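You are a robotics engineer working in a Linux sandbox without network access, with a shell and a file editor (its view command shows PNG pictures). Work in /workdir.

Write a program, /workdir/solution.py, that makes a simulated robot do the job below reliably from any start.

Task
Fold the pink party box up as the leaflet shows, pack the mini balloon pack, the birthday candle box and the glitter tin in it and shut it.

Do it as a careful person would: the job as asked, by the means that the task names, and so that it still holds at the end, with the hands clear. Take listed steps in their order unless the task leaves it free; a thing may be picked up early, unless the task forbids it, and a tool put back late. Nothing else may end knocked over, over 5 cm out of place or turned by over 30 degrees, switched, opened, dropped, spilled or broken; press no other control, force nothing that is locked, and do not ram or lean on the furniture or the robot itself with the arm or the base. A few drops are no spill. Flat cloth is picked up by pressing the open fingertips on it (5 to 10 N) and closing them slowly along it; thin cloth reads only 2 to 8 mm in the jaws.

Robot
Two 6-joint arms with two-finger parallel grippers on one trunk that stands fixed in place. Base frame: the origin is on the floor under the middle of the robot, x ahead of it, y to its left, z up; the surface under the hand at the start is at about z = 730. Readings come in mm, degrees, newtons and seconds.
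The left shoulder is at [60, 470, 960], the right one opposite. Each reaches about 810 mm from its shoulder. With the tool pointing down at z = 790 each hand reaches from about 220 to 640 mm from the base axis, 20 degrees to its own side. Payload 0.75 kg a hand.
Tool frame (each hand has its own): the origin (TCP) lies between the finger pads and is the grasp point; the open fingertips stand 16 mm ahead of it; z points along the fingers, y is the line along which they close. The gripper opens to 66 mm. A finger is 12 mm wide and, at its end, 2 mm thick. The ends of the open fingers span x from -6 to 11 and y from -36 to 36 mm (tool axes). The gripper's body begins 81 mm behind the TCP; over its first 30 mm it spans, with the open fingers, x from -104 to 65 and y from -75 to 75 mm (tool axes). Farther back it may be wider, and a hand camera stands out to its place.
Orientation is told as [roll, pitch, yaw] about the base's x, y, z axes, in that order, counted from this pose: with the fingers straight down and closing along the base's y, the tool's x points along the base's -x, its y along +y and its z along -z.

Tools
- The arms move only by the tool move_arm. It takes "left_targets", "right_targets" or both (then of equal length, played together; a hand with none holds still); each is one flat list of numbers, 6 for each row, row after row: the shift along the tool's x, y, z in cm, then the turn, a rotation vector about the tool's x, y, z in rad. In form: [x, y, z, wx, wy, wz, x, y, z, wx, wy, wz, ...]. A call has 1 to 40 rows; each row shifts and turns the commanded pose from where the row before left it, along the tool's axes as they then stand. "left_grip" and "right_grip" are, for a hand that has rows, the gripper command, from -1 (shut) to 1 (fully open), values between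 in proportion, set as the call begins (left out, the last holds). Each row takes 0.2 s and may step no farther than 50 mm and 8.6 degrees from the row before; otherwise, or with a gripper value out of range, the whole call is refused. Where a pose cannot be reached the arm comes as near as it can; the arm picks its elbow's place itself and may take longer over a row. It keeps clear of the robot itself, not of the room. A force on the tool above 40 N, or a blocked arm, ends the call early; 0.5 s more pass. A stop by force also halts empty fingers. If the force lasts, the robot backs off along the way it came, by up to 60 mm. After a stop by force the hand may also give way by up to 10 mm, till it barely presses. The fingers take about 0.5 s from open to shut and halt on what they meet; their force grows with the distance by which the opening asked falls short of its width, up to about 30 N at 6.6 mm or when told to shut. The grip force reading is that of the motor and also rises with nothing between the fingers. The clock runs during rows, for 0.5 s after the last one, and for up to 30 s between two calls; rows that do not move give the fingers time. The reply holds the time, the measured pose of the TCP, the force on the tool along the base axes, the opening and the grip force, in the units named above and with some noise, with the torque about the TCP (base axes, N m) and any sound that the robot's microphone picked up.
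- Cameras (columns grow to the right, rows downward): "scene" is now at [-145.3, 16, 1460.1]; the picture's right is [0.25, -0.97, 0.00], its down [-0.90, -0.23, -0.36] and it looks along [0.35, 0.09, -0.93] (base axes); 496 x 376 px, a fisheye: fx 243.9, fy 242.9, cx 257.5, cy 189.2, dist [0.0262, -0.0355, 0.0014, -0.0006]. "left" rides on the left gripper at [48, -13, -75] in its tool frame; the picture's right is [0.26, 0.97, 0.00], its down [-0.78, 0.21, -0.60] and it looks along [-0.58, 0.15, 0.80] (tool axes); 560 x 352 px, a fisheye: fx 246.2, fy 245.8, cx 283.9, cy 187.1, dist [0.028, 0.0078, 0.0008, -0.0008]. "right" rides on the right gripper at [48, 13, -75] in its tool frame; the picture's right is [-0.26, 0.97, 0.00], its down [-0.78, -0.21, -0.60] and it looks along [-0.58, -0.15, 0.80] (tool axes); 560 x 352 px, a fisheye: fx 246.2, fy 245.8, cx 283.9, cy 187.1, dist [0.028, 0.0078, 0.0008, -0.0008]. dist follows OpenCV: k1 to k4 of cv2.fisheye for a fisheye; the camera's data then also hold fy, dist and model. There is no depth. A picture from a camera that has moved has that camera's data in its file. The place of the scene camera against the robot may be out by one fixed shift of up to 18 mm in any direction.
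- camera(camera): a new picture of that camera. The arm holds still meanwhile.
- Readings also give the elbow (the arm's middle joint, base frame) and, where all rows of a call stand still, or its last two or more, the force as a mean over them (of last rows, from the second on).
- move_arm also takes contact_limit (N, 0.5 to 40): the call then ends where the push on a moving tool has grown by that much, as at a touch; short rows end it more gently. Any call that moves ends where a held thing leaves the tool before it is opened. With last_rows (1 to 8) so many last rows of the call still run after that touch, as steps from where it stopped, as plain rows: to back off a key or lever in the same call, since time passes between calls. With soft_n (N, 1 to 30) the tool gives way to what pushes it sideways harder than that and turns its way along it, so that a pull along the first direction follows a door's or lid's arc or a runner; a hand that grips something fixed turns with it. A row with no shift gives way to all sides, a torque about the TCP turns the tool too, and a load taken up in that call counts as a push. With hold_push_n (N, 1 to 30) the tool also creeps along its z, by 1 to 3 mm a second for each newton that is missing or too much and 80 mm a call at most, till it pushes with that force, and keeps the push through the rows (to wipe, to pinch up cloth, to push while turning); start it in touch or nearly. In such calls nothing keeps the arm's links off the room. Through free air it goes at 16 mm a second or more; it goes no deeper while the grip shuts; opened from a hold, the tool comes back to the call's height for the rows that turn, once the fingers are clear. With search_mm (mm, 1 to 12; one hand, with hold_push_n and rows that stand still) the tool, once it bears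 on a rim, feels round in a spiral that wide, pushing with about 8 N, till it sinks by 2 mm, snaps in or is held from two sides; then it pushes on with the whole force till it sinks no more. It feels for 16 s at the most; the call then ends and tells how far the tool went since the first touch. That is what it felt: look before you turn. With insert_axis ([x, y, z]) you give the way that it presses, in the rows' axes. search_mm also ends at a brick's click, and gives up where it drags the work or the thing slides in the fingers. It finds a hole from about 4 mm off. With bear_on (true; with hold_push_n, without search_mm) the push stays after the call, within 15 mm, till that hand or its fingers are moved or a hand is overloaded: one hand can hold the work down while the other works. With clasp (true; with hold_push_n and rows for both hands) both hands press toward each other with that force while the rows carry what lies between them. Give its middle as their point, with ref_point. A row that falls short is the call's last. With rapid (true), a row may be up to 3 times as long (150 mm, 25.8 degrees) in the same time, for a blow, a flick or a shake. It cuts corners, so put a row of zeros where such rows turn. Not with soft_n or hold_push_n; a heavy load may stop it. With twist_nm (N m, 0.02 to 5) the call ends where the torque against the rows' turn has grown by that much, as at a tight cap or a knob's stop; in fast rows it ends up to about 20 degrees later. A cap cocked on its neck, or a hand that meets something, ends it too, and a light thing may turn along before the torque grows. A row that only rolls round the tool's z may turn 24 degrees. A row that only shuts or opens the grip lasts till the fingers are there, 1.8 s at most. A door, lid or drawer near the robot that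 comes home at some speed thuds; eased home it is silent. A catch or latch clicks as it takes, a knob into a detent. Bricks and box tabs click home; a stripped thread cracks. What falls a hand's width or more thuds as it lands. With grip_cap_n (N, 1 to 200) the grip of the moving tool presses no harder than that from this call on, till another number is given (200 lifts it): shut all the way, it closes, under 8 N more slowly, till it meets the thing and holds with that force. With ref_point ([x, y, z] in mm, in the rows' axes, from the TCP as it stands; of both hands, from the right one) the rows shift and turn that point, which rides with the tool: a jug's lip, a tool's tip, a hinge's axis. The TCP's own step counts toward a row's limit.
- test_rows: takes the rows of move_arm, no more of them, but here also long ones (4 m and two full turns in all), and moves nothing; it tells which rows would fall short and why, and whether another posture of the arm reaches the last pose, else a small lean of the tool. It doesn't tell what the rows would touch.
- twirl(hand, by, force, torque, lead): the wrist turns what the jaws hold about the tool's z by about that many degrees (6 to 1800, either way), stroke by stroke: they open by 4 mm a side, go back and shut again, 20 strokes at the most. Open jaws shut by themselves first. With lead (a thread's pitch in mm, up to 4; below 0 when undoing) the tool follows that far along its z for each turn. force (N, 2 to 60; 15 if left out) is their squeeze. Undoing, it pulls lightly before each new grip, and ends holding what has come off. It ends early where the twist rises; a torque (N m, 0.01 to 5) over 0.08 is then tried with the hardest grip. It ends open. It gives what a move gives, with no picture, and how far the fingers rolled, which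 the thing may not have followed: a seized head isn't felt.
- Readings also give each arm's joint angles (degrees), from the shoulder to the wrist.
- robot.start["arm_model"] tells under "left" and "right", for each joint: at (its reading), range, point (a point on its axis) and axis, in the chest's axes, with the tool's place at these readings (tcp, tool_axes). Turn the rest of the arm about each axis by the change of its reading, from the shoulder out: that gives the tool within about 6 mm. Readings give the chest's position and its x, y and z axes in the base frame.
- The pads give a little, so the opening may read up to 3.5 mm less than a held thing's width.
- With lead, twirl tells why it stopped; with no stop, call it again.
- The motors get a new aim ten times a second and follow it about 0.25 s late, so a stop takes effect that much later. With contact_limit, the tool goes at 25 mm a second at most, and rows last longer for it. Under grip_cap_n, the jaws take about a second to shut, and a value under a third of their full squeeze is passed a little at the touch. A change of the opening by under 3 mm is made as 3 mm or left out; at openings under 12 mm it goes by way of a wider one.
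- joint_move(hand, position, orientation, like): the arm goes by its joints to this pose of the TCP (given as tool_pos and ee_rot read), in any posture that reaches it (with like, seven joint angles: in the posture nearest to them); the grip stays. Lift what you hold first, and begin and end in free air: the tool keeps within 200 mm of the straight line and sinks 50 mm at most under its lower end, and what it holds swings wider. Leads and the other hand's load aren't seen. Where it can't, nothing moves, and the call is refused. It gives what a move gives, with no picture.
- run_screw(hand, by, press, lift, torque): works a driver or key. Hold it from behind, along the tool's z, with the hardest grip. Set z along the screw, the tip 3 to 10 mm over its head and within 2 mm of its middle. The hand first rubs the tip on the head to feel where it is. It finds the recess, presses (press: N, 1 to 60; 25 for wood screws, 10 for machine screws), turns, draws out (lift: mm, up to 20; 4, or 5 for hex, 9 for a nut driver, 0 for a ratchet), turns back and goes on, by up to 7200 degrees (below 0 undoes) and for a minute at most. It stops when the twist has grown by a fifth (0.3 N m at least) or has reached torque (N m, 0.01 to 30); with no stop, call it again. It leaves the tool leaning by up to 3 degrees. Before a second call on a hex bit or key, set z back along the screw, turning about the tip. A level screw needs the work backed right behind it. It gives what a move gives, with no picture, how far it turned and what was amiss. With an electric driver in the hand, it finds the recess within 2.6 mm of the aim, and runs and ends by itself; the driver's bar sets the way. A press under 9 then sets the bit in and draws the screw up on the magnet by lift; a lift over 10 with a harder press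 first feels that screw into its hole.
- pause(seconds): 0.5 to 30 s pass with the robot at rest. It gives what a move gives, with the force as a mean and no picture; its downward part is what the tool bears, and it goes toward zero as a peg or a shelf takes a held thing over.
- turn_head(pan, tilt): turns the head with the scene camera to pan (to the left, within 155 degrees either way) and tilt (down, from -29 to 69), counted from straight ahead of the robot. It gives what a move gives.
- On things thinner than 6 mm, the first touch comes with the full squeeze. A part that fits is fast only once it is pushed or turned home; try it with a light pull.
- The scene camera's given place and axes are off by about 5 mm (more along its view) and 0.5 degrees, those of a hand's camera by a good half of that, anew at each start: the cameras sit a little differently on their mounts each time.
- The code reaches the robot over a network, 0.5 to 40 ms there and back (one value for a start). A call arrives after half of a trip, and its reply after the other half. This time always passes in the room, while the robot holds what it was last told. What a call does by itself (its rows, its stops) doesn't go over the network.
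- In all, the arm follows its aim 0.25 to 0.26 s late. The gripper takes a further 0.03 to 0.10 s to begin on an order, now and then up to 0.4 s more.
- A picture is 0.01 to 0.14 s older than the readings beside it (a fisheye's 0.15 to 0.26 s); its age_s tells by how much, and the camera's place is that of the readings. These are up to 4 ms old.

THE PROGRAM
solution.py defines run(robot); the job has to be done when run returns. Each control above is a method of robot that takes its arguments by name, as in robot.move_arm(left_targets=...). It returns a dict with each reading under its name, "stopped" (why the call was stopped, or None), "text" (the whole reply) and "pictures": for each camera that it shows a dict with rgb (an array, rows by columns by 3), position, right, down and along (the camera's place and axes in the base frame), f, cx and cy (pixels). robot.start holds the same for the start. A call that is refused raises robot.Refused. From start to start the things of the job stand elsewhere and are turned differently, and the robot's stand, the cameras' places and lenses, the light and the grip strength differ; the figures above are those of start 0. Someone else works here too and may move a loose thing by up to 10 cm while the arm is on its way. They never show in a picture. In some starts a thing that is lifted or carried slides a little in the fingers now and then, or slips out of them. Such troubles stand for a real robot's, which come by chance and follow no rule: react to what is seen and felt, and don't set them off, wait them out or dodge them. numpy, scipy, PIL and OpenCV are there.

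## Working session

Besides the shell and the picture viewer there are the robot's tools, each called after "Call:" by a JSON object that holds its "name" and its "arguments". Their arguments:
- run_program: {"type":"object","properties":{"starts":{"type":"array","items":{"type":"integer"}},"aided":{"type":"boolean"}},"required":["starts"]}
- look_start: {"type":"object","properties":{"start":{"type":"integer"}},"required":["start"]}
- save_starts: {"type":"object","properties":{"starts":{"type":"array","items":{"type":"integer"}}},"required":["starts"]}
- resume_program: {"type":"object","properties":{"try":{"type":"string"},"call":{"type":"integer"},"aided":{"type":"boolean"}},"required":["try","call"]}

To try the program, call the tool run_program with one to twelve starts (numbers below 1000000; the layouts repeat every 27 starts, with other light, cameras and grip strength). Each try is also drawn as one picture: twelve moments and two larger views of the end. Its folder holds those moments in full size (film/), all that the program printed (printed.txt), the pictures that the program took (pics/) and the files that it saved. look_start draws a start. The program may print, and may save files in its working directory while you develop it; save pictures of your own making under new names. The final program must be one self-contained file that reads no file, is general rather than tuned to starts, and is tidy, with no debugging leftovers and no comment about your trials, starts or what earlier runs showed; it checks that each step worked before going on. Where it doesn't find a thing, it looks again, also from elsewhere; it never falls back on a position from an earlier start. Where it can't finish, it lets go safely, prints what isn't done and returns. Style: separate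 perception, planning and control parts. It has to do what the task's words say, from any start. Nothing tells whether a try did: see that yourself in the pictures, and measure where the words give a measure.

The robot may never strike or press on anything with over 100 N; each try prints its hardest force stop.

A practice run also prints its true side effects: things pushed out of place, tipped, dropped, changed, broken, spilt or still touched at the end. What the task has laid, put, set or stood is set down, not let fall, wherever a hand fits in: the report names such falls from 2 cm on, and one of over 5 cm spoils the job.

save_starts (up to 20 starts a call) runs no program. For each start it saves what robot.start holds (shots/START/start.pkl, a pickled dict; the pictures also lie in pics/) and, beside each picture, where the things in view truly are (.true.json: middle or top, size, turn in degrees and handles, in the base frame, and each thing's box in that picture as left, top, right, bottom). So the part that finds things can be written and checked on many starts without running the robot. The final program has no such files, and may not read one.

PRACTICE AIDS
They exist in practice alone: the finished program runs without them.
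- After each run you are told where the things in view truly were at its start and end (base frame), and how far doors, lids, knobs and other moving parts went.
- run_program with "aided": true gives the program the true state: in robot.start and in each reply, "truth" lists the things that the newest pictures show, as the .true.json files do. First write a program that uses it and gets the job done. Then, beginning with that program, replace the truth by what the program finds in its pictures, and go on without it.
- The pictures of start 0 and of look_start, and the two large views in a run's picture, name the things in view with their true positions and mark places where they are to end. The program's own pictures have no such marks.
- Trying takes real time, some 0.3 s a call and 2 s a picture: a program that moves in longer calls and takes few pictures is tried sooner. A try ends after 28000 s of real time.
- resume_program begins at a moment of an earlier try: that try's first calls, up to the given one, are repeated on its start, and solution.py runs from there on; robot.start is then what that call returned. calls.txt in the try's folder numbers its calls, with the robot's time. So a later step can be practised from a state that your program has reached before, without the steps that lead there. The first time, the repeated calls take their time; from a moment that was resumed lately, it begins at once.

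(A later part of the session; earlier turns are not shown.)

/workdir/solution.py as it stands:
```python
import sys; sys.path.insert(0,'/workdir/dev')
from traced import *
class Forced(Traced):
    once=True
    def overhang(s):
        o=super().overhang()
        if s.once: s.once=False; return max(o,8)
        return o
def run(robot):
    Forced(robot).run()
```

Call:
{"name": "run_program", "arguments": {"starts": [221,203,140,149,217,223,208,212], "aided": true}}

```text
start 221: the program ran to its end; ended at 862 s after 536 calls; force stops 0; side effects: none; picture: runs/105_start221/film.png
truly, at the start (base frame, mm): pink party box middle [470.0, 286.0, 731.0], turned -87.0 degrees; mini balloon pack middle [491.0, -233.0, 747.0], turned 162.0 degrees; pink party box inside top [474.0, 286.0, 733.0], turned -87.0 degrees; birthday candle box middle [555.0, -76.0, 747.0], turned 155.0 degrees; glitter tin middle [523.0, -154.0, 747.0], turned 158.0 degrees; pink party box right front ear middle [398.0, 180.0, 731.0], turned to -0.0 degrees (shut 90.0, open 0.0); pink party box front wall middle [391.0, 282.0, 731.0], turned to 0.0 degrees (shut 90.0, open 0.0); pink party box right outer wall middle [476.0, 175.0, 731.0], turned to -0.0 degrees (shut 90.0, open 0.0); goods board middle [523.0, -154.0, 734.0], turned 158.0 degrees; pink party box right wall top middle [478.0, 145.0, 731.0], turned to -0.0 degrees (shut 90.0, open 0.0); pink party box right inner wall middle [479.0, 115.0, 731.0], turned to -0.0 degrees (shut 90.0, open 0.0); pink party box left front ear middle [387.0, 384.0, 731.0], turned to -0.0 degrees (shut 90.0, open 0.0); pink party box right back ear middle [553.0, 188.0, 731.0], turned to 0.0 degrees (shut 90.0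, open 0.0); pink party box back wall middle [549.0, 291.0, 731.0], turned to -0.0 degrees (shut 90.0, open 0.0); pink party box left outer wall middle [464.0, 397.0, 731.0], turned to -0.0 degrees (shut 90.0, open 0.0); pink party box left wall top middle [462.0, 428.0, 731.0], turned to -0.0 degrees (shut 90.0, open 0.0)
truly, at the end (base frame, mm): pink party box inside top [368.0, 102.0, 733.0], turned -89.0 degrees; pink party box right wall top middle [365.0, 22.0, 787.0], turned to 86.5 degrees (shut 90.0, open 0.0); pink party box right outer wall middle [365.0, 19.0, 759.0], turned to 89.5 degrees (shut 90.0, open 0.0); pink party box right inner wall middle [365.0, 26.0, 760.0], turned to 92.7 degrees (shut 90.0, open 0.0); pink party box right lid wing middle [365.0, 33.0, 765.0], turned to 96.9 degrees (shut 90.0, open 0.0); pink party box left wall top middle [363.0, 183.0, 787.0], turned to 83.5 degrees (shut 90.0, open 0.0); goods board middle [523.0, -154.0, 734.0], turned 158.0 degrees; pink party box lid middle [364.0, 102.0, 784.0], turned to 91.5 degrees (shut 90.0, open 0.0); pink party box left outer wall middle [363.0, 186.0, 759.0], turned to 89.5 degrees (shut 90.0, open 0.0); pink party box left inner wall middle [363.0, 179.0, 761.0], turned to 95.7 degrees (shut 90.0, open 0.0); pink party box front wall middle [312.0, 102.0, 759.0], turned to 89.4 degrees (shut 90.0, open 0.0); pink party box tuck flap middle [315.0, 102.0, 758.0], turned to 88.0 degrees (shut 90.0, open 0.0); pink party box back wall middle [415.0, 103.0, 759.0], turned to 91.0 degrees (shut 90.0, open 0.0)
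truly, parts that move: pink party box right front ear turns from 90 (shut) to 0 (open) degrees: -0 at the start, -6 to 141.6 on the way, 89.4 at the end; pink party box front wall turns from 90 (shut) to 0 (open) degrees: 0 at the start, 0 to 139 on the way, 89.4 at the end; pink party box right outer wall turns from 90 (shut) to 0 (open) degrees: -0 at the start, -6.1 to 90.5 on the way, 89.5 at the end; pink party box right wall top turns from 90 (shut) to 0 (open) degrees: -0 at the start, -2 to 99.5 on the way, 86.5 at the end; pink party box right inner wall turns from 90 (shut) to 0 (open) degrees: -0 at the start, -3.7 to 109.6 on the way, 92.7 at the end; pink party box left front ear turns from 90 (shut) to 0 (open) degrees: -0 at the start, -6 to 141.7 on the way, 89.4 at the end; pink party box right back ear turns from 90 (shut) to 0 (open) degrees: 0 at the start, -0.8 to 140.6 on the way, 89.4 at the end; pink party box back wall turns from 90 (shut) to 0 (open) degrees: -0 at the start, -0.3 to 135.1 on the way, 91 at the end
The box is folded, packed and shut.

start 203: the program ran to its end; ended at 856 s after 532 calls; force stops 0; side effects: none; picture: runs/105_start203/film.png
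truly, at the start (base frame, mm): pink party box middle [437.0, 256.0, 731.0], turned -75.0 degrees; mini balloon pack middle [417.0, -91.0, 747.0], turned 102.0 degrees; pink party box inside top [441.0, 257.0, 733.0], turned -75.0 degrees; birthday candle box middle [585.0, -68.0, 747.0], turned 95.0 degrees; glitter tin middle [501.0, -80.0, 747.0], turned 98.0 degrees; goods board middle [501.0, -80.0, 734.0], turned 98.0 degrees; pink party box front wall middle [361.0, 236.0, 731.0], turned to 0.0 degrees (shut 90.0, open 0.0); pink party box left front ear middle [336.0, 335.0, 731.0], turned to -0.0 degrees (shut 90.0, open 0.0); pink party box right inner wall middle [481.0, 90.0, 731.0], turned to -0.0 degrees (shut 90.0, open 0.0); pink party box right front ear middle [388.0, 137.0, 731.0], turned to -0.0 degrees (shut 90.0, open 0.0); pink party box left outer wall middle [408.0, 363.0, 731.0], turned to -0.0 degrees (shut 90.0, open 0.0); pink party box right wall top middle [473.0, 119.0, 731.0], turned to -0.0 degrees (shut 90.0, open 0.0); pink party box left wall top middle [400.0, 393.0, 731.0], turned to -0.0 degrees (shut 90.0, open 0.0); pink party box right outer wall middle [465.0, 149.0, 731.0], turned to -0.0 degrees (shut 90.0, open 0.0); pink party box left inner wall middle [393.0, 422.0, 731.0], turned to -0.0 degrees (shut 90.0, open 0.0); pink party box back wall middle [513.0, 276.0, 731.0], turned to -0.0 degrees (shut 90.0, open 0.0)
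truly, at the end (base frame, mm): pink party box inside top [375.0, 115.0, 733.0], turned -87.0 degrees; pink party box right wall top middle [376.0, 35.0, 787.0], turned to 82.9 degrees (shut 90.0, open 0.0); pink party box right outer wall middle [376.0, 32.0, 759.0], turned to 89.5 degrees (shut 90.0, open 0.0); pink party box right inner wall middle [376.0, 39.0, 761.0], turned to 96.3 degrees (shut 90.0, open 0.0); pink party box right lid wing middle [376.0, 45.0, 764.0], turned to 94.4 degrees (shut 90.0, open 0.0); pink party box left wall top middle [367.0, 195.0, 787.0], turned to 84.2 degrees (shut 90.0, open 0.0); goods board middle [501.0, -80.0, 734.0], turned 98.0 degrees; pink party box left outer wall middle [367.0, 198.0, 759.0], turned to 89.5 degrees (shut 90.0, open 0.0); pink party box left inner wall middle [367.0, 191.0, 761.0], turned to 95.0 degrees (shut 90.0, open 0.0); pink party box lid middle [372.0, 115.0, 784.0], turned to 91.4 degrees (shut 90.0, open 0.0); pink party box front wall middle [320.0, 112.0, 759.0], turned to 89.4 degrees (shut 90.0, open 0.0); pink party box tuck flap middle [323.0, 112.0, 758.0], turned to 88.1 degrees (shut 90.0, open 0.0); pink party box back wall middle [422.0, 118.0, 759.0], turned to 91.1 degrees (shut 90.0, open 0.0)
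truly, parts that move: pink party box front wall turns from 90 (shut) to 0 (open) degrees: 0 at the start, 0 to 139.4 on the way, 89.4 at the end; pink party box left front ear turns from 90 (shut) to 0 (open) degrees: -0 at the start, -9.5 to 139.9 on the way, 89.4 at the end; pink party box right inner wall turns from 90 (shut) to 0 (open) degrees: -0 at the start, -3.3 to 110 on the way, 96.3 at the end; pink party box right front ear turns from 90 (shut) to 0 (open) degrees: -0 at the start, -9.5 to 136.4 on the way, 89.4 at the end; pink party box left outer wall turns from 90 (shut) to 0 (open) degrees: -0 at the start, -0.2 to 90.5 on the way, 89.5 at the end; pink party box right wall top turns from 90 (shut) to 0 (open) degrees: -0 at the start, -1.4 to 99.5 on the way, 82.9 at the end; pink party box left wall top turns from 90 (shut) to 0 (open) degrees: -0 at the start, -0 to 99 on the way, 84.2 at the end; pink party box right outer wall turns from 90 (shut) to 0 (open) degrees: -0 at the start, -7.2 to 90.5 on the way, 89.5 at the end
The box is folded, packed and shut.

start 140: the program ran to its end; ended at 877 s after 530 calls; force stops 0; side effects: none; picture: runs/105_start140/film.png
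truly, at the start (base frame, mm): pink party box middle [470.0, 286.0, 731.0], turned -87.0 degrees; mini balloon pack middle [491.0, -233.0, 747.0], turned 162.0 degrees; pink party box inside top [474.0, 286.0, 733.0], turned -87.0 degrees; birthday candle box middle [555.0, -76.0, 747.0], turned 155.0 degrees; glitter tin middle [523.0, -154.0, 747.0], turned 158.0 degrees; goods board middle [523.0, -154.0, 734.0], turned 158.0 degrees; pink party box right front ear middle [398.0, 180.0, 731.0], turned to -0.0 degrees (shut 90.0, open 0.0); pink party box front wall middle [391.0, 282.0, 731.0], turned to 0.0 degrees (shut 90.0, open 0.0); pink party box right outer wall middle [476.0, 175.0, 731.0], turned to -0.0 degrees (shut 90.0, open 0.0); pink party box right wall top middle [478.0, 145.0, 731.0], turned to -0.0 degrees (shut 90.0, open 0.0); pink party box right inner wall middle [479.0, 115.0, 731.0], turned to -0.0 degrees (shut 90.0, open 0.0); pink party box left front ear middle [387.0, 384.0, 731.0], turned to -0.0 degrees (shut 90.0, open 0.0); pink party box right back ear middle [553.0, 188.0, 731.0], turned to 0.0 degrees (shut 90.0, open 0.0); pink party box left outer wall middle [464.0, 397.0, 731.0], turned to -0.0 degrees (shut 90.0, open 0.0); pink party box back wall middle [549.0, 291.0, 731.0], turned to -0.0 degrees (shut 90.0, open 0.0); pink party box left wall top middle [462.0, 428.0, 731.0], turned to -0.0 degrees (shut 90.0, open 0.0)
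truly, at the end (base frame, mm): pink party box inside top [368.0, 92.0, 733.0], turned -91.0 degrees; pink party box right wall top middle [362.0, 12.0, 786.0], turned to 91.4 degrees (shut 90.0, open 0.0); pink party box right outer wall middle [362.0, 9.0, 759.0], turned to 89.5 degrees (shut 90.0, open 0.0); pink party box right lid wing middle [364.0, 23.0, 764.0], turned to 96.0 degrees (shut 90.0, open 0.0); pink party box right inner wall middle [363.0, 16.0, 760.0], turned to 87.8 degrees (shut 90.0, open 0.0); pink party box left wall top middle [366.0, 173.0, 787.0], turned to 85.8 degrees (shut 90.0, open 0.0); pink party box lid middle [365.0, 92.0, 784.0], turned to 91.5 degrees (shut 90.0, open 0.0); goods board middle [523.0, -154.0, 734.0], turned 158.0 degrees; pink party box left outer wall middle [367.0, 176.0, 759.0], turned to 89.5 degrees (shut 90.0, open 0.0); pink party box left inner wall middle [366.0, 169.0, 760.0], turned to 93.4 degrees (shut 90.0, open 0.0); pink party box front wall middle [313.0, 94.0, 759.0], turned to 89.4 degrees (shut 90.0, open 0.0); pink party box tuck flap middle [316.0, 94.0, 758.0], turned to 88.0 degrees (shut 90.0, open 0.0); pink party box back wall middle [415.0, 91.0, 759.0], turned to 91.1 degrees (shut 90.0, open 0.0)
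truly, parts that move: pink party box right front ear turns from 90 (shut) to 0 (open) degrees: -0 at the start, -5 to 138.7 on the way, 89.4 at the end; pink party box front wall turns from 90 (shut) to 0 (open) degrees: 0 at the start, 0 to 138.4 on the way, 89.4 at the end; pink party box right outer wall turns from 90 (shut) to 0 (open) degrees: -0 at the start, -6.6 to 90.5 on the way, 89.5 at the end; pink party box right wall top turns from 90 (shut) to 0 (open) degrees: -0 at the start, -1.4 to 99.4 on the way, 91.4 at the end; pink party box right inner wall turns from 90 (shut) to 0 (open) degrees: -0 at the start, -3.5 to 109.7 on the way, 87.8 at the end; pink party box left front ear turns from 90 (shut) to 0 (open) degrees: -0 at the start, -5 to 140.9 on the way, 89.4 at the end; pink party box right back ear turns from 90 (shut) to 0 (open) degrees: 0 at the start, -1.1 to 143.7 on the way, 89.4 at the end; pink party box left outer wall turns from 90 (shut) to 0 (open) degrees: -0 at the start, -0.2 to 90.5 on the way, 89.5 at the end
The box is folded, packed and shut.

start 149: the program ran to its end; ended at 856 s after 531 calls; force stops 0; side effects: none; picture: runs/105_start149/film.png
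truly, at the start (base frame, mm): pink party box middle [437.0, 256.0, 731.0], turned -75.0 degrees; mini balloon pack middle [417.0, -91.0, 747.0], turned 102.0 degrees; pink party box inside top [441.0, 257.0, 733.0], turned -75.0 degrees; birthday candle box middle [585.0, -68.0, 747.0], turned 95.0 degrees; glitter tin middle [501.0, -80.0, 747.0], turned 98.0 degrees; pink party box front wall middle [361.0, 236.0, 731.0], turned to 0.0 degrees (shut 90.0, open 0.0); pink party box left front ear middle [336.0, 335.0, 731.0], turned to -0.0 degrees (shut 90.0, open 0.0); pink party box left outer wall middle [408.0, 363.0, 731.0], turned to -0.0 degrees (shut 90.0, open 0.0); pink party box right front ear middle [388.0, 137.0, 731.0], turned to -0.0 degrees (shut 90.0, open 0.0); pink party box left wall top middle [400.0, 393.0, 731.0], turned to -0.0 degrees (shut 90.0, open 0.0); pink party box right outer wall middle [465.0, 149.0, 731.0], turned to -0.0 degrees (shut 90.0, open 0.0); pink party box back wall middle [513.0, 276.0, 731.0], turned to -0.0 degrees (shut 90.0, open 0.0); pink party box left inner wall middle [393.0, 422.0, 731.0], turned to -0.0 degrees (shut 90.0, open 0.0); pink party box left back ear middle [486.0, 375.0, 731.0], turned to 0.0 degrees (shut 90.0, open 0.0); pink party box right wall top middle [473.0, 119.0, 731.0], turned to -0.0 degrees (shut 90.0, open 0.0); pink party box right back ear middle [538.0, 177.0, 731.0], turned to 0.0 degrees (shut 90.0, open 0.0)
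truly, at the end (base frame, mm): pink party box inside top [369.0, 110.0, 733.0], turned -90.0 degrees; pink party box right wall top middle [365.0, 30.0, 787.0], turned to 82.3 degrees (shut 90.0, open 0.0); pink party box right outer wall middle [365.0, 26.0, 759.0], turned to 89.5 degrees (shut 90.0, open 0.0); pink party box right inner wall middle [365.0, 34.0, 761.0], turned to 96.8 degrees (shut 90.0, open 0.0); pink party box right lid wing middle [366.0, 40.0, 764.0], turned to 95.8 degrees (shut 90.0, open 0.0); pink party box left wall top middle [365.0, 190.0, 787.0], turned to 83.8 degrees (shut 90.0, open 0.0); goods board middle [501.0, -80.0, 734.0], turned 98.0 degrees; pink party box left outer wall middle [365.0, 193.0, 759.0], turned to 89.5 degrees (shut 90.0, open 0.0); pink party box left inner wall middle [365.0, 186.0, 761.0], turned to 95.4 degrees (shut 90.0, open 0.0); pink party box lid middle [366.0, 110.0, 784.0], turned to 91.4 degrees (shut 90.0, open 0.0); pink party box front wall middle [313.0, 110.0, 759.0], turned to 89.3 degrees (shut 90.0, open 0.0); pink party box tuck flap middle [316.0, 110.0, 758.0], turned to 88.1 degrees (shut 90.0, open 0.0); pink party box back wall middle [416.0, 110.0, 759.0], turned to 91.1 degrees (shut 90.0, open 0.0)
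truly, parts that move: pink party box front wall turns from 90 (shut) to 0 (open) degrees: 0 at the start, 0 to 138.9 on the way, 89.3 at the end; pink party box left front ear turns from 90 (shut) to 0 (open) degrees: -0 at the start, -8.6 to 142.6 on the way, 89.4 at the end; pink party box left outer wall turns from 90 (shut) to 0 (open) degrees: -0 at the start, -0.2 to 90.5 on the way, 89.5 at the end; pink party box right front ear turns from 90 (shut) to 0 (open) degrees: -0 at the start, -8.6 to 138.2 on the way, 89.4 at the end; pink party box left wall top turns from 90 (shut) to 0 (open) degrees: -0 at the start, -0 to 99.4 on the way, 83.8 at the end; pink party box right outer wall turns from 90 (shut) to 0 (open) degrees: -0 at the start, -7.2 to 90.4 on the way, 89.5 at the end; pink party box back wall turns from 90 (shut) to 0 (open) degrees: -0 at the start, -0.2 to 135.8 on the way, 91.1 at the end; pink party box left inner wall turns from 90 (shut) to 0 (open) degrees: -0 at the start, -2.8 to 109.1 on the way, 95.4 at the end
The box is folded, packed and shut.

start 217: the program ran to its end; ended at 851 s after 523 calls; force stops 0; side effects: none; picture: runs/105_start217/film.png
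truly, at the start (base frame, mm): pink party box middle [309.0, 226.0, 731.0], turned -98.0 degrees; mini balloon pack middle [439.0, -95.0, 747.0], turned -37.0 degrees; pink party box inside top [313.0, 226.0, 733.0], turned -98.0 degrees; birthday candle box middle [329.0, -225.0, 747.0], turned -44.0 degrees; glitter tin middle [384.0, -160.0, 747.0], turned -41.0 degrees; pink party box back wall middle [388.0, 215.0, 731.0], turned to -0.0 degrees (shut 90.0, open 0.0); pink party box left back ear middle [400.0, 317.0, 731.0], turned to 0.0 degrees (shut 90.0, open 0.0); pink party box left outer wall middle [325.0, 336.0, 731.0], turned to -0.0 degrees (shut 90.0, open 0.0); pink party box front wall middle [232.0, 237.0, 731.0], turned to 0.0 degrees (shut 90.0, open 0.0); pink party box right back ear middle [372.0, 114.0, 731.0], turned to 0.0 degrees (shut 90.0, open 0.0); pink party box lid middle [464.0, 205.0, 731.0], turned to -0.0 degrees (shut 90.0, open 0.0); pink party box right outer wall middle [294.0, 116.0, 731.0], turned to -0.0 degrees (shut 90.0, open 0.0); pink party box left wall top middle [329.0, 367.0, 731.0], turned to -0.0 degrees (shut 90.0, open 0.0); pink party box left front ear middle [247.0, 338.0, 731.0], turned to -0.0 degrees (shut 90.0, open 0.0); pink party box left lid wing middle [478.0, 296.0, 731.0], turned to 0.0 degrees (shut 90.0, open 0.0); pink party box right wall top middle [290.0, 86.0, 731.0], turned to -0.0 degrees (shut 90.0, open 0.0)
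truly, at the end (base frame, mm): pink party box inside top [355.0, 105.0, 733.0], turned -89.0 degrees; goods board middle [384.0, -160.0, 734.0], turned -41.0 degrees; pink party box right wall top middle [352.0, 25.0, 787.0], turned to 81.6 degrees (shut 90.0, open 0.0); pink party box right outer wall middle [352.0, 22.0, 759.0], turned to 89.5 degrees (shut 90.0, open 0.0); pink party box right inner wall middle [352.0, 29.0, 761.0], turned to 97.6 degrees (shut 90.0, open 0.0); pink party box right lid wing middle [352.0, 35.0, 764.0], turned to 96.3 degrees (shut 90.0, open 0.0); pink party box left wall top middle [350.0, 185.0, 787.0], turned to 83.4 degrees (shut 90.0, open 0.0); pink party box left outer wall middle [349.0, 189.0, 759.0], turned to 89.5 degrees (shut 90.0, open 0.0); pink party box left inner wall middle [350.0, 182.0, 761.0], turned to 95.8 degrees (shut 90.0, open 0.0); pink party box lid middle [351.0, 105.0, 784.0], turned to 91.5 degrees (shut 90.0, open 0.0); pink party box front wall middle [299.0, 105.0, 759.0], turned to 89.4 degrees (shut 90.0, open 0.0); pink party box tuck flap middle [302.0, 105.0, 758.0], turned to 88.0 degrees (shut 90.0, open 0.0); pink party box back wall middle [402.0, 106.0, 759.0], turned to 91.1 degrees (shut 90.0, open 0.0); box leaflet middle [645.0, 578.0, 863.0], turned -73.0 degrees; link lead middle [640.0, -147.0, 733.0]; link plug middle [618.0, -14.0, 738.0], turned 166.0 degrees
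truly, parts that move: pink party box back wall turns from 90 (shut) to 0 (open) degrees: -0 at the start, -0.2 to 136.2 on the way, 91.1 at the end; pink party box left back ear turns from 90 (shut) to 0 (open) degrees: 0 at the start, -2.2 to 143.5 on the way, 89.4 at the end; pink party box left outer wall turns from 90 (shut) to 0 (open) degrees: -0 at the start, -0.1 to 90.5 on the way, 89.5 at the end; pink party box front wall turns from 90 (shut) to 0 (open) degrees: 0 at the start, 0 to 139.3 on the way, 89.4 at the end; pink party box right back ear turns from 90 (shut) to 0 (open) degrees: 0 at the start, -1.4 to 141.8 on the way, 89.4 at the end; pink party box lid turns from 90 (shut) to 0 (open) degrees: -0 at the start, -1.4 to 91.5 on the way, 91.5 at the end; pink party box right outer wall turns from 90 (shut) to 0 (open) degrees: -0 at the start, -6.9 to 90.5 on the way, 89.5 at the end; pink party box left wall top turns from 90 (shut) to 0 (open) degrees: -0 at the start, -0 to 98.8 on the way, 83.4 at the end
The box is folded, packed and shut.

start 223: the program ran to its end; ended at 861 s after 519 calls; force stops 0; side effects: none; picture: runs/105_start223/film.png
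truly, at the start (base frame, mm): pink party box middle [351.0, 246.0, 731.0], turned -106.0 degrees; mini balloon pack middle [405.0, -82.0, 747.0], turned -24.0 degrees; pink party box inside top [355.0, 245.0, 733.0], turned -106.0 degrees; birthday candle box middle [326.0, -233.0, 747.0], turned -31.0 degrees; glitter tin middle [366.0, -158.0, 747.0], turned -28.0 degrees; goods board middle [366.0, -158.0, 734.0], turned -28.0 degrees; pink party box back wall middle [427.0, 224.0, 731.0], turned to -0.0 degrees (shut 90.0, open 0.0); pink party box left back ear middle [454.0, 323.0, 731.0], turned to 0.0 degrees (shut 90.0, open 0.0); pink party box left outer wall middle [382.0, 353.0, 731.0], turned to -0.0 degrees (shut 90.0, open 0.0); pink party box front wall middle [275.0, 268.0, 731.0], turned to 0.0 degrees (shut 90.0, open 0.0); pink party box left wall top middle [390.0, 382.0, 731.0], turned to -0.0 degrees (shut 90.0, open 0.0); pink party box right inner wall middle [303.0, 81.0, 731.0], turned to -0.0 degrees (shut 90.0, open 0.0); pink party box lid middle [501.0, 202.0, 731.0], turned to -0.0 degrees (shut 90.0, open 0.0); pink party box left front ear middle [305.0, 366.0, 731.0], turned to -0.0 degrees (shut 90.0, open 0.0); pink party box left lid wing middle [527.0, 291.0, 731.0], turned to 0.0 degrees (shut 90.0, open 0.0); pink party box right back ear middle [397.0, 126.0, 731.0], turned to 0.0 degrees (shut 90.0, open 0.0)
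truly, at the end (base frame, mm): pink party box inside top [350.0, 108.0, 733.0], turned -90.0 degrees; goods board middle [366.0, -158.0, 734.0], turned -28.0 degrees; pink party box right wall top middle [347.0, 28.0, 787.0], turned to 82.0 degrees (shut 90.0, open 0.0); pink party box right outer wall middle [347.0, 24.0, 759.0], turned to 89.5 degrees (shut 90.0, open 0.0); pink party box right inner wall middle [347.0, 31.0, 761.0], turned to 97.2 degrees (shut 90.0, open 0.0); pink party box right lid wing middle [347.0, 37.0, 764.0], turned to 94.8 degrees (shut 90.0, open 0.0); pink party box left wall top middle [346.0, 188.0, 787.0], turned to 83.8 degrees (shut 90.0, open 0.0); pink party box left outer wall middle [346.0, 191.0, 759.0], turned to 89.5 degrees (shut 90.0, open 0.0); pink party box left inner wall middle [346.0, 184.0, 761.0], turned to 95.4 degrees (shut 90.0, open 0.0); pink party box left front ear middle [317.0, 188.0, 758.0], turned to 89.4 degrees (shut 90.0, open 0.0); pink party box lid middle [347.0, 108.0, 784.0], turned to 91.5 degrees (shut 90.0, open 0.0); pink party box front wall middle [294.0, 108.0, 759.0], turned to 89.4 degrees (shut 90.0, open 0.0); pink party box tuck flap middle [297.0, 108.0, 758.0], turned to 88.0 degrees (shut 90.0, open 0.0); pink party box back wall middle [397.0, 108.0, 759.0], turned to 91.1 degrees (shut 90.0, open 0.0); box leaflet middle [659.0, 543.0, 863.0], turned -97.0 degrees; link lead middle [640.0, -147.0, 733.0]
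truly, parts that move: pink party box back wall turns from 90 (shut) to 0 (open) degrees: -0 at the start, -0.2 to 134.8 on the way, 91.1 at the end; pink party box left back ear turns from 90 (shut) to 0 (open) degrees: 0 at the start, -1.5 to 140 on the way, 89.4 at the end; pink party box left outer wall turns from 90 (shut) to 0 (open) degrees: -0 at the start, -0.2 to 90.5 on the way, 89.5 at the end; pink party box front wall turns from 90 (shut) to 0 (open) degrees: 0 at the start, 0 to 137.7 on the way, 89.4 at the end; pink party box left wall top turns from 90 (shut) to 0 (open) degrees: -0 at the start, -0 to 98.8 on the way, 83.8 at the end; pink party box right inner wall turns from 90 (shut) to 0 (open) degrees: -0 at the start, -3.4 to 109.5 on the way, 97.2 at the end; pink party box lid turns from 90 (shut) to 0 (open) degrees: -0 at the start, -1.5 to 91.5 on the way, 91.5 at the end; pink party box left front ear turns from 90 (shut) to 0 (open) degrees: -0 at the start, -4.1 to 140.3 on the way, 89.4 at the end
The box is folded, packed and shut.

start 208: the program ran to its end; ended at 846 s after 519 calls; force stops 0; side effects: none; picture: runs/105_start208/film.png
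truly, at the start (base frame, mm): pink party box middle [303.0, 259.0, 731.0], turned -81.0 degrees; mini balloon pack middle [361.0, -43.0, 747.0], turned -3.0 degrees; pink party box inside top [307.0, 260.0, 733.0], turned -81.0 degrees; birthday candle box middle [339.0, -212.0, 747.0], turned -10.0 degrees; glitter tin middle [350.0, -127.0, 747.0], turned -7.0 degrees; goods board middle [350.0, -127.0, 734.0], turned -7.0 degrees; pink party box right inner wall middle [330.0, 89.0, 731.0], turned to -0.0 degrees (shut 90.0, open 0.0); pink party box back wall middle [381.0, 271.0, 731.0], turned to -0.0 degrees (shut 90.0, open 0.0); pink party box right wall top middle [325.0, 119.0, 731.0], turned to -0.0 degrees (shut 90.0, open 0.0); pink party box right back ear middle [396.0, 170.0, 731.0], turned to 0.0 degrees (shut 90.0, open 0.0); pink party box lid middle [458.0, 283.0, 731.0], turned to -0.0 degrees (shut 90.0, open 0.0); pink party box right lid wing middle [472.0, 192.0, 731.0], turned to 0.0 degrees (shut 90.0, open 0.0); pink party box right outer wall middle [320.0, 149.0, 731.0], turned to -0.0 degrees (shut 90.0, open 0.0); pink party box left back ear middle [364.0, 372.0, 731.0], turned to 0.0 degrees (shut 90.0, open 0.0); pink party box left lid wing middle [444.0, 374.0, 731.0], turned to 0.0 degrees (shut 90.0, open 0.0); pink party box left outer wall middle [286.0, 369.0, 731.0], turned to -0.0 degrees (shut 90.0, open 0.0)
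truly, at the end (base frame, mm): pink party box inside top [348.0, 103.0, 733.0], turned -91.0 degrees; goods board middle [350.0, -128.0, 734.0], turned -7.0 degrees; pink party box right wall top middle [342.0, 23.0, 787.0], turned to 85.5 degrees (shut 90.0, open 0.0); pink party box right outer wall middle [342.0, 20.0, 759.0], turned to 89.5 degrees (shut 90.0, open 0.0); pink party box right inner wall middle [342.0, 27.0, 760.0], turned to 93.7 degrees (shut 90.0, open 0.0); pink party box right lid wing middle [343.0, 33.0, 764.0], turned to 94.9 degrees (shut 90.0, open 0.0); pink party box left wall top middle [345.0, 183.0, 787.0], turned to 84.5 degrees (shut 90.0, open 0.0); pink party box left outer wall middle [345.0, 187.0, 759.0], turned to 89.5 degrees (shut 90.0, open 0.0); pink party box left front ear middle [316.0, 184.0, 758.0], turned to 89.4 degrees (shut 90.0, open 0.0); pink party box left inner wall middle [345.0, 180.0, 760.0], turned to 94.7 degrees (shut 90.0, open 0.0); pink party box lid middle [344.0, 103.0, 784.0], turned to 91.5 degrees (shut 90.0, open 0.0); pink party box front wall middle [292.0, 104.0, 759.0], turned to 89.4 degrees (shut 90.0, open 0.0); pink party box tuck flap middle [295.0, 104.0, 758.0], turned to 88.0 degrees (shut 90.0, open 0.0); pink party box back wall middle [395.0, 102.0, 759.0], turned to 91.1 degrees (shut 90.0, open 0.0); bubble tub middle [618.0, -417.0, 1172.0], turned -89.0 degrees; confetti tube middle [620.0, -424.0, 845.0], turned -95.0 degrees
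truly, parts that move: pink party box right inner wall turns from 90 (shut) to 0 (open) degrees: -0 at the start, -3.4 to 110 on the way, 93.7 at the end; pink party box back wall turns from 90 (shut) to 0 (open) degrees: -0 at the start, -0.2 to 135.6 on the way, 91.1 at the end; pink party box right wall top turns from 90 (shut) to 0 (open) degrees: -0 at the start, -2.2 to 99.5 on the way, 85.5 at the end; pink party box right back ear turns from 90 (shut) to 0 (open) degrees: 0 at the start, -1.2 to 140.2 on the way, 89.6 at the end; pink party box lid turns from 90 (shut) to 0 (open) degrees: -0 at the start, -1.2 to 91.5 on the way, 91.5 at the end; pink party box right lid wing turns from 90 (shut) to 0 (open) degrees: 0 at the start, -1.8 to 160.2 on the way, 94.9 at the end; pink party box right outer wall turns from 90 (shut) to 0 (open) degrees: -0 at the start, -6.1 to 90.5 on the way, 89.5 at the end; pink party box left back ear turns from 90 (shut) to 0 (open) degrees: 0 at the start, -1.5 to 142.7 on the way, 89.4 at the end
The box is folded, packed and shut.

start 212: the program ran to its end; ended at 862 s after 537 calls; force stops 0; side effects: none; picture: runs/105_start212/film.png
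truly, at the start (base frame, mm): pink party box middle [388.0, 224.0, 731.0], turned -97.0 degrees; mini balloon pack middle [413.0, -243.0, 747.0], turned 177.0 degrees; pink party box inside top [392.0, 224.0, 733.0], turned -97.0 degrees; birthday candle box middle [432.0, -75.0, 747.0], turned 170.0 degrees; glitter tin middle [423.0, -159.0, 747.0], turned 173.0 degrees; pink party box right outer wall middle [375.0, 114.0, 731.0], turned to -0.0 degrees (shut 90.0, open 0.0); pink party box back wall middle [467.0, 215.0, 731.0], turned to -0.0 degrees (shut 90.0, open 0.0); pink party box right back ear middle [454.0, 114.0, 731.0], turned to 0.0 degrees (shut 90.0, open 0.0); pink party box right wall top middle [372.0, 84.0, 731.0], turned to -0.0 degrees (shut 90.0, open 0.0); pink party box front wall middle [310.0, 234.0, 731.0], turned to 0.0 degrees (shut 90.0, open 0.0); pink party box right front ear middle [299.0, 132.0, 731.0], turned to -0.0 degrees (shut 90.0, open 0.0); pink party box right inner wall middle [368.0, 54.0, 731.0], turned to -0.0 degrees (shut 90.0, open 0.0); pink party box lid middle [544.0, 206.0, 731.0], turned to -0.0 degrees (shut 90.0, open 0.0); pink party box right lid wing middle [534.0, 115.0, 731.0], turned to 0.0 degrees (shut 90.0, open 0.0); pink party box left outer wall middle [401.0, 335.0, 731.0], turned to -0.0 degrees (shut 90.0, open 0.0); goods board middle [423.0, -159.0, 734.0], turned 173.0 degrees
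truly, at the end (base frame, mm): pink party box inside top [348.0, 106.0, 733.0], turned -91.0 degrees; pink party box right wall top middle [344.0, 26.0, 787.0], turned to 83.2 degrees (shut 90.0, open 0.0); goods board middle [423.0, -159.0, 734.0], turned 174.0 degrees; pink party box right outer wall middle [344.0, 23.0, 759.0], turned to 89.5 degrees (shut 90.0, open 0.0); pink party box right inner wall middle [344.0, 30.0, 761.0], turned to 96.0 degrees (shut 90.0, open 0.0); pink party box right lid wing middle [345.0, 36.0, 764.0], turned to 96.2 degrees (shut 90.0, open 0.0); pink party box left wall top middle [345.0, 187.0, 787.0], turned to 82.8 degrees (shut 90.0, open 0.0); pink party box left outer wall middle [345.0, 190.0, 759.0], turned to 89.5 degrees (shut 90.0, open 0.0); pink party box left inner wall middle [345.0, 183.0, 761.0], turned to 96.4 degrees (shut 90.0, open 0.0); pink party box lid middle [345.0, 106.0, 784.0], turned to 91.5 degrees (shut 90.0, open 0.0); pink party box front wall middle [293.0, 107.0, 759.0], turned to 89.4 degrees (shut 90.0, open 0.0); pink party box tuck flap middle [296.0, 107.0, 758.0], turned to 88.0 degrees (shut 90.0, open 0.0); pink party box back wall middle [395.0, 106.0, 759.0], turned to 91.1 degrees (shut 90.0, open 0.0)
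truly, parts that move: pink party box right outer wall turns from 90 (shut) to 0 (open) degrees: -0 at the start, -6 to 90.5 on the way, 89.5 at the end; pink party box back wall turns from 90 (shut) to 0 (open) degrees: -0 at the start, -0.1 to 135 on the way, 91.1 at the end; pink party box right back ear turns from 90 (shut) to 0 (open) degrees: 0 at the start, -0.7 to 139 on the way, 89.4 at the end; pink party box right wall top turns from 90 (shut) to 0 (open) degrees: -0 at the start, -4.8 to 99.4 on the way, 83.2 at the end; pink party box front wall turns from 90 (shut) to 0 (open) degrees: 0 at the start, 0 to 137.8 on the way, 89.4 at the end; pink party box right front ear turns from 90 (shut) to 0 (open) degrees: -0 at the start, -4.1 to 134.4 on the way, 89.5 at the end; pink party box right inner wall turns from 90 (shut) to 0 (open) degrees: -0 at the start, -3.4 to 105.4 on the way, 96 at the end; pink party box lid turns from 90 (shut) to 0 (open) degrees: -0 at the start, -1.5 to 91.5 on the way, 91.5 at the end
The box is folded, packed and shut.
```

```bash
cd /workdir && cp old/solution_104.py solution.py; for d in runs/105_start*; do echo $d $(grep OVERHANG $d/trace.txt | cut -d' ' -f3- | tr '\n' ' '); done; sed -n '/== slide_inwards/,$p' runs/105_start221/trace.txt | cut -c1-170
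for s in 217 223; do echo "== $s"; paste <(sed -n 62,135p runs/104_start$s/calls.txt | awk 'NR>1{printf "%s %s %.1f\n",$1,$4,$2-p} {p=$2}') <(sed -n 62,135p runs/105_start$s/calls.txt| awk 'NR>1{printf "%s %s %.1f\n",$1,$4,$2-p} {p=$2}') | awk '{printf "%s %s %s|%s %s ; ", $1,substr($2,1,3),$3,substr($5,1,3),$6}'; echo; done
```

```text
runs/105_start140 OVERHANG 26 box[320 98 -1] OVERHANG -18 box[365 96 -2]
runs/105_start149 OVERHANG 23 box[317 108 0] OVERHANG -21 box[360 107 -0]
runs/105_start203 OVERHANG 25 box[323 109 3] OVERHANG -21 box[368 112 3]
runs/105_start208 OVERHANG -21 box[318 105 -0] OVERHANG -47 box[345 105 -1]
runs/105_start212 OVERHANG -14 box[322 107 -0] OVERHANG -43 box[350 107 -0]
runs/105_start217 OVERHANG -24 box[322 103 1] OVERHANG -54 box[351 103 1]
runs/105_start221 OVERHANG 22 box[322 105 1] OVERHANG -21 box[364 105 0]
runs/105_start223 OVERHANG -24 box[318 108 1] OVERHANG -51 box[345 106 0]
513 827s == slide_inwards
514 832s park<overhang:628<slide_inwards l [13 296 281] e[-1 -0 -0] g66.0 F[0 1 -5] 
515 832s OVERHANG 22 box[322 105 1]
516 835s swing<approach:40<slide_inwards l [-80 3 98] e[-2 0 2] g66.0 F[-3 8 0] 
519 836s LOOK approach:41<slide_inwards moved[0.4 0.1 -0.0][-0.0 -0.0 0.4] err[0.6 2.7 0.3][0.0 -0.1 0.4] lwt=90(84) liw=102(96) riw=97(93) rlwg=102(97)
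520 838s slide_inwards:641 l [-79 1 38] e[-1 -1 1] g66.0 F[1 -2 3] 
521 840s slide_inwards:642 l [-21 1 41] e[-0 -1 1] g66.0 F[-7 9 3] 
522 842s slide_inwards:644 l [-36 2 106] e[-0 -1 -0] g66.0 F[-0 0 -6] 
523 847s swing<check_shut:622<slide_inwards l [29 181 123] e[-0 -1 2] g66.0 F[7 -1 -5] 
525 848s check_shut:623<slide_inwards 
527 849s check_shut:623<slide_inwards 
528 849s LOOK check_shut:623<slide_inwards moved[-1.1 -1.3 0.0][-0.0 -0.0 -1.3] err[41.8 1.6 0.4][0.0 -0.1 -0.9] lid=96(92) tf=84(88) lwt=90(84) liw=102(96) rwt=82(86) ri
529 853s park<overhang:628<slide_inwards l [12 296 280] e[-1 -1 -0] g66.0 F[1 1 -5] 
530 853s OVERHANG -21 box[364 105 0]
530 853s CLEAR None
531 854s back_out:668<clear_hands l [12 296 281] e[-0 -0 0] g66.0 F[0 1 -6] 
532 855s back_out:669<clear_hands l [13 296 281] e[0 -0 1] g66.0 F[-0 1 -5] 
533 856s back_out:668<clear_hands r [-8 -131 139] e[0 -1 -0] g50.0 F[-0 0 -2] 
534 857s back_out:669<clear_hands r [-8 -131 139] e[0 -1 -0] g66.0 F[1 1 -2] 
535 858s park<clear_hands:661 l [13 296 281] e[-0 -0 1] g66.0 F[-3 1 -4] 
536 862s park<clear_hands:661 r [-0 -251 268] e[-2 2 -2] g66.0 F[-1 0 -6] 
== 217
63 mov 0.9|mov 0.9 ; 64 mov 0.8|mov 0.8 ; 65 mov 0.7|mov 0.7 ; 66 mov 0.7|mov 0.8 ; 67 mov 2.5|mov 2.5 ; 68 mov 0.7|mov 0.9 ; 69 mov 1.4|mov 1.3 ; 70 cam 0.0|cam 0.1 ; 71 pau 1.0|pau 1.0 ; 72 cam 0.0|cam 0.0 ; 73 mov 3.4|mov 3.5 ; 74 cam 0.0|cam 0.0 ; 75 pau 1.0|pau 1.0 ; 76 cam 0.0|cam 0.1 ; 77 mov 0.8|mov 0.8 ; 78 mov 1.1|mov 1.1 ; 79 mov 0.9|mov 1.0 ; 80 mov 0.7|mov 0.7 ; 81 mov 0.8|mov 0.8 ; 82 mov 0.7|mov 1.9 ; 83 mov 0.7|mov 1.0 ; 84 mov 1.1|mov 2.9 ; 85 mov 0.7|mov 1.0 ; 86 mov 1.8|mov 0.9 ; 87 joi 0.7|mov 1.6 ; 88 mov 0.7|mov 1.1 ; 89 joi 0.7|mov 1.6 ; 90 mov 3.6|cam 0.0 ; 91 cam 0.0|pau 1.1 ; 92 mov 2.7|cam 0.0 ; 93 pau 1.0|mov 1.0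 ; 94 cam 0.0|cam 0.1 ; 95 mov 6.0|pau 1.0 ; 96 pau 1.0|cam 0.0 ; 97 cam 0.0|mov 0.9 ; 98 mov 4.1|mov 1.4 ; 99 mov 2.8|mov 0.9 ; 100 pau 1.0|mov 0.8 ; 101 cam 0.0|mov 0.7 ; 102 mov 6.2|mov 2.0 ; 103 pau 1.0|mov 6.2 ; 104 cam 0.0|mov 1.4 ; 105 mov 4.9|mov 2.8 ; 106 mov 4.7|mov 0.7 ; 107 cam 0.1|mov 2.0 ; 108 pau 1.0|mov 1.0 ; 109 cam 0.0|cam 0.0 ; 110 mov 0.7|pau 1.1 ; 111 mov 1.2|cam 0.0 ; 112 mov 0.9|mov 0.9 ; 113 mov 0.8|cam 0.0 ; 114 mov 0.7|pau 1.1 ; 115 mov 1.9|cam 0.0 ; 116 mov 1.5|mov 1.6 ; 117 mov 2.9|mov 1.3 ; 118 mov 0.9|mov 1.2 ; 119 mov 1.0|mov 3.3 ; 120 mov 1.6|pau 8.6 ; 121 mov 1.1|mov 3.3 ; 122 mov 1.5|mov 4.2 ; 123 cam 0.0|mov 4.8 ; 124 pau 1.0|cam 0.0 ; 125 cam 0.0|pau 1.1 ; 126 mov 1.0|cam 0.0 ; 127 cam 0.0|mov 1.6 ; 128 pau 1.0|mov 1.8 ; 129 cam 0.1|mov 2.3 ; 130 mov 0.7|mov 2.2 ; 131 mov 1.3|mov 4.6 ; 132 mov 1.0|cam 0.1 ; 133 mov 0.8|pau 1.0 ; 134 mov 0.7|cam 0.1 ; 135 mov 2.1|mov 1.6 ; 
== 223
63 mov 0.9|mov 0.9 ; 64 mov 0.8|mov 0.8 ; 65 mov 0.7|mov 0.8 ; 66 mov 0.8|mov 0.7 ; 67 mov 1.7|mov 1.8 ; 68 mov 0.8|mov 0.8 ; 69 mov 1.3|mov 1.4 ; 70 cam 0.1|cam 0.0 ; 71 pau 1.0|pau 1.1 ; 72 cam 0.1|cam 0.1 ; 73 mov 3.4|mov 3.4 ; 74 cam 0.0|cam 0.1 ; 75 pau 1.0|pau 1.1 ; 76 cam 0.1|cam 0.0 ; 77 mov 0.8|mov 0.9 ; 78 mov 1.1|mov 1.2 ; 79 mov 1.0|mov 0.9 ; 80 mov 0.7|mov 0.8 ; 81 mov 0.8|mov 0.8 ; 82 mov 1.9|mov 2.0 ; 83 mov 1.0|mov 1.0 ; 84 mov 2.6|mov 2.9 ; 85 mov 1.6|mov 1.0 ; 86 mov 0.7|mov 1.0 ; 87 mov 1.2|mov 1.6 ; 88 mov 0.8|mov 1.2 ; 89 mov 1.3|mov 1.5 ; 90 joi 0.8|cam 0.1 ; 91 mov 0.7|pau 1.1 ; 92 joi 0.8|cam 0.0 ; 93 mov 4.1|mov 1.1 ; 94 cam 0.0|cam 0.1 ; 95 mov 2.8|pau 1.0 ; 96 pau 1.0|cam 0.1 ; 97 cam 0.0|mov 0.8 ; 98 mov 6.2|mov 1.4 ; 99 pau 1.1|mov 1.0 ; 100 cam 0.0|mov 0.7 ; 101 mov 4.0|mov 0.8 ; 102 mov 2.9|mov 2.6 ; 103 pau 1.1|mov 6.2 ; 104 cam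 0.0|mov 1.0 ; 105 mov 6.4|mov 2.8 ; 106 pau 1.1|mov 0.7 ; 107 cam 0.0|mov 2.8 ; 108 mov 5.0|mov 1.0 ; 109 mov 4.7|cam 0.1 ; 110 cam 0.0|pau 1.0 ; 111 pau 1.0|cam 0.1 ; 112 cam 0.1|mov 0.9 ; 113 mov 0.8|cam 0.0 ; 114 mov 1.3|pau 1.1 ; 115 mov 1.0|cam 0.1 ; 116 mov 0.7|mov 1.6 ; 117 mov 0.8|mov 1.4 ; 118 mov 2.1|mov 1.2 ; 119 mov 6.2|mov 3.4 ; 120 mov 0.9|pau 8.5 ; 121 mov 2.8|mov 3.6 ; 122 mov 0.7|mov 4.2 ; 123 mov 2.2|mov 4.8 ; 124 mov 1.0|cam 0.1 ; 125 cam 0.0|pau 1.1 ; 126 pau 1.0|cam 0.0 ; 127 cam 0.1|mov 1.7 ; 128 mov 0.8|mov 1.8 ; 129 cam 0.0|mov 2.1 ; 130 pau 1.1|mov 2.2 ; 131 cam 0.0|mov 4.7 ; 132 mov 1.6|cam 0.0 ; 133 mov 1.4|pau 1.1 ; 134 mov 1.1|cam 0.1 ; 135 mov 3.4|mov 1.6 ; 
```

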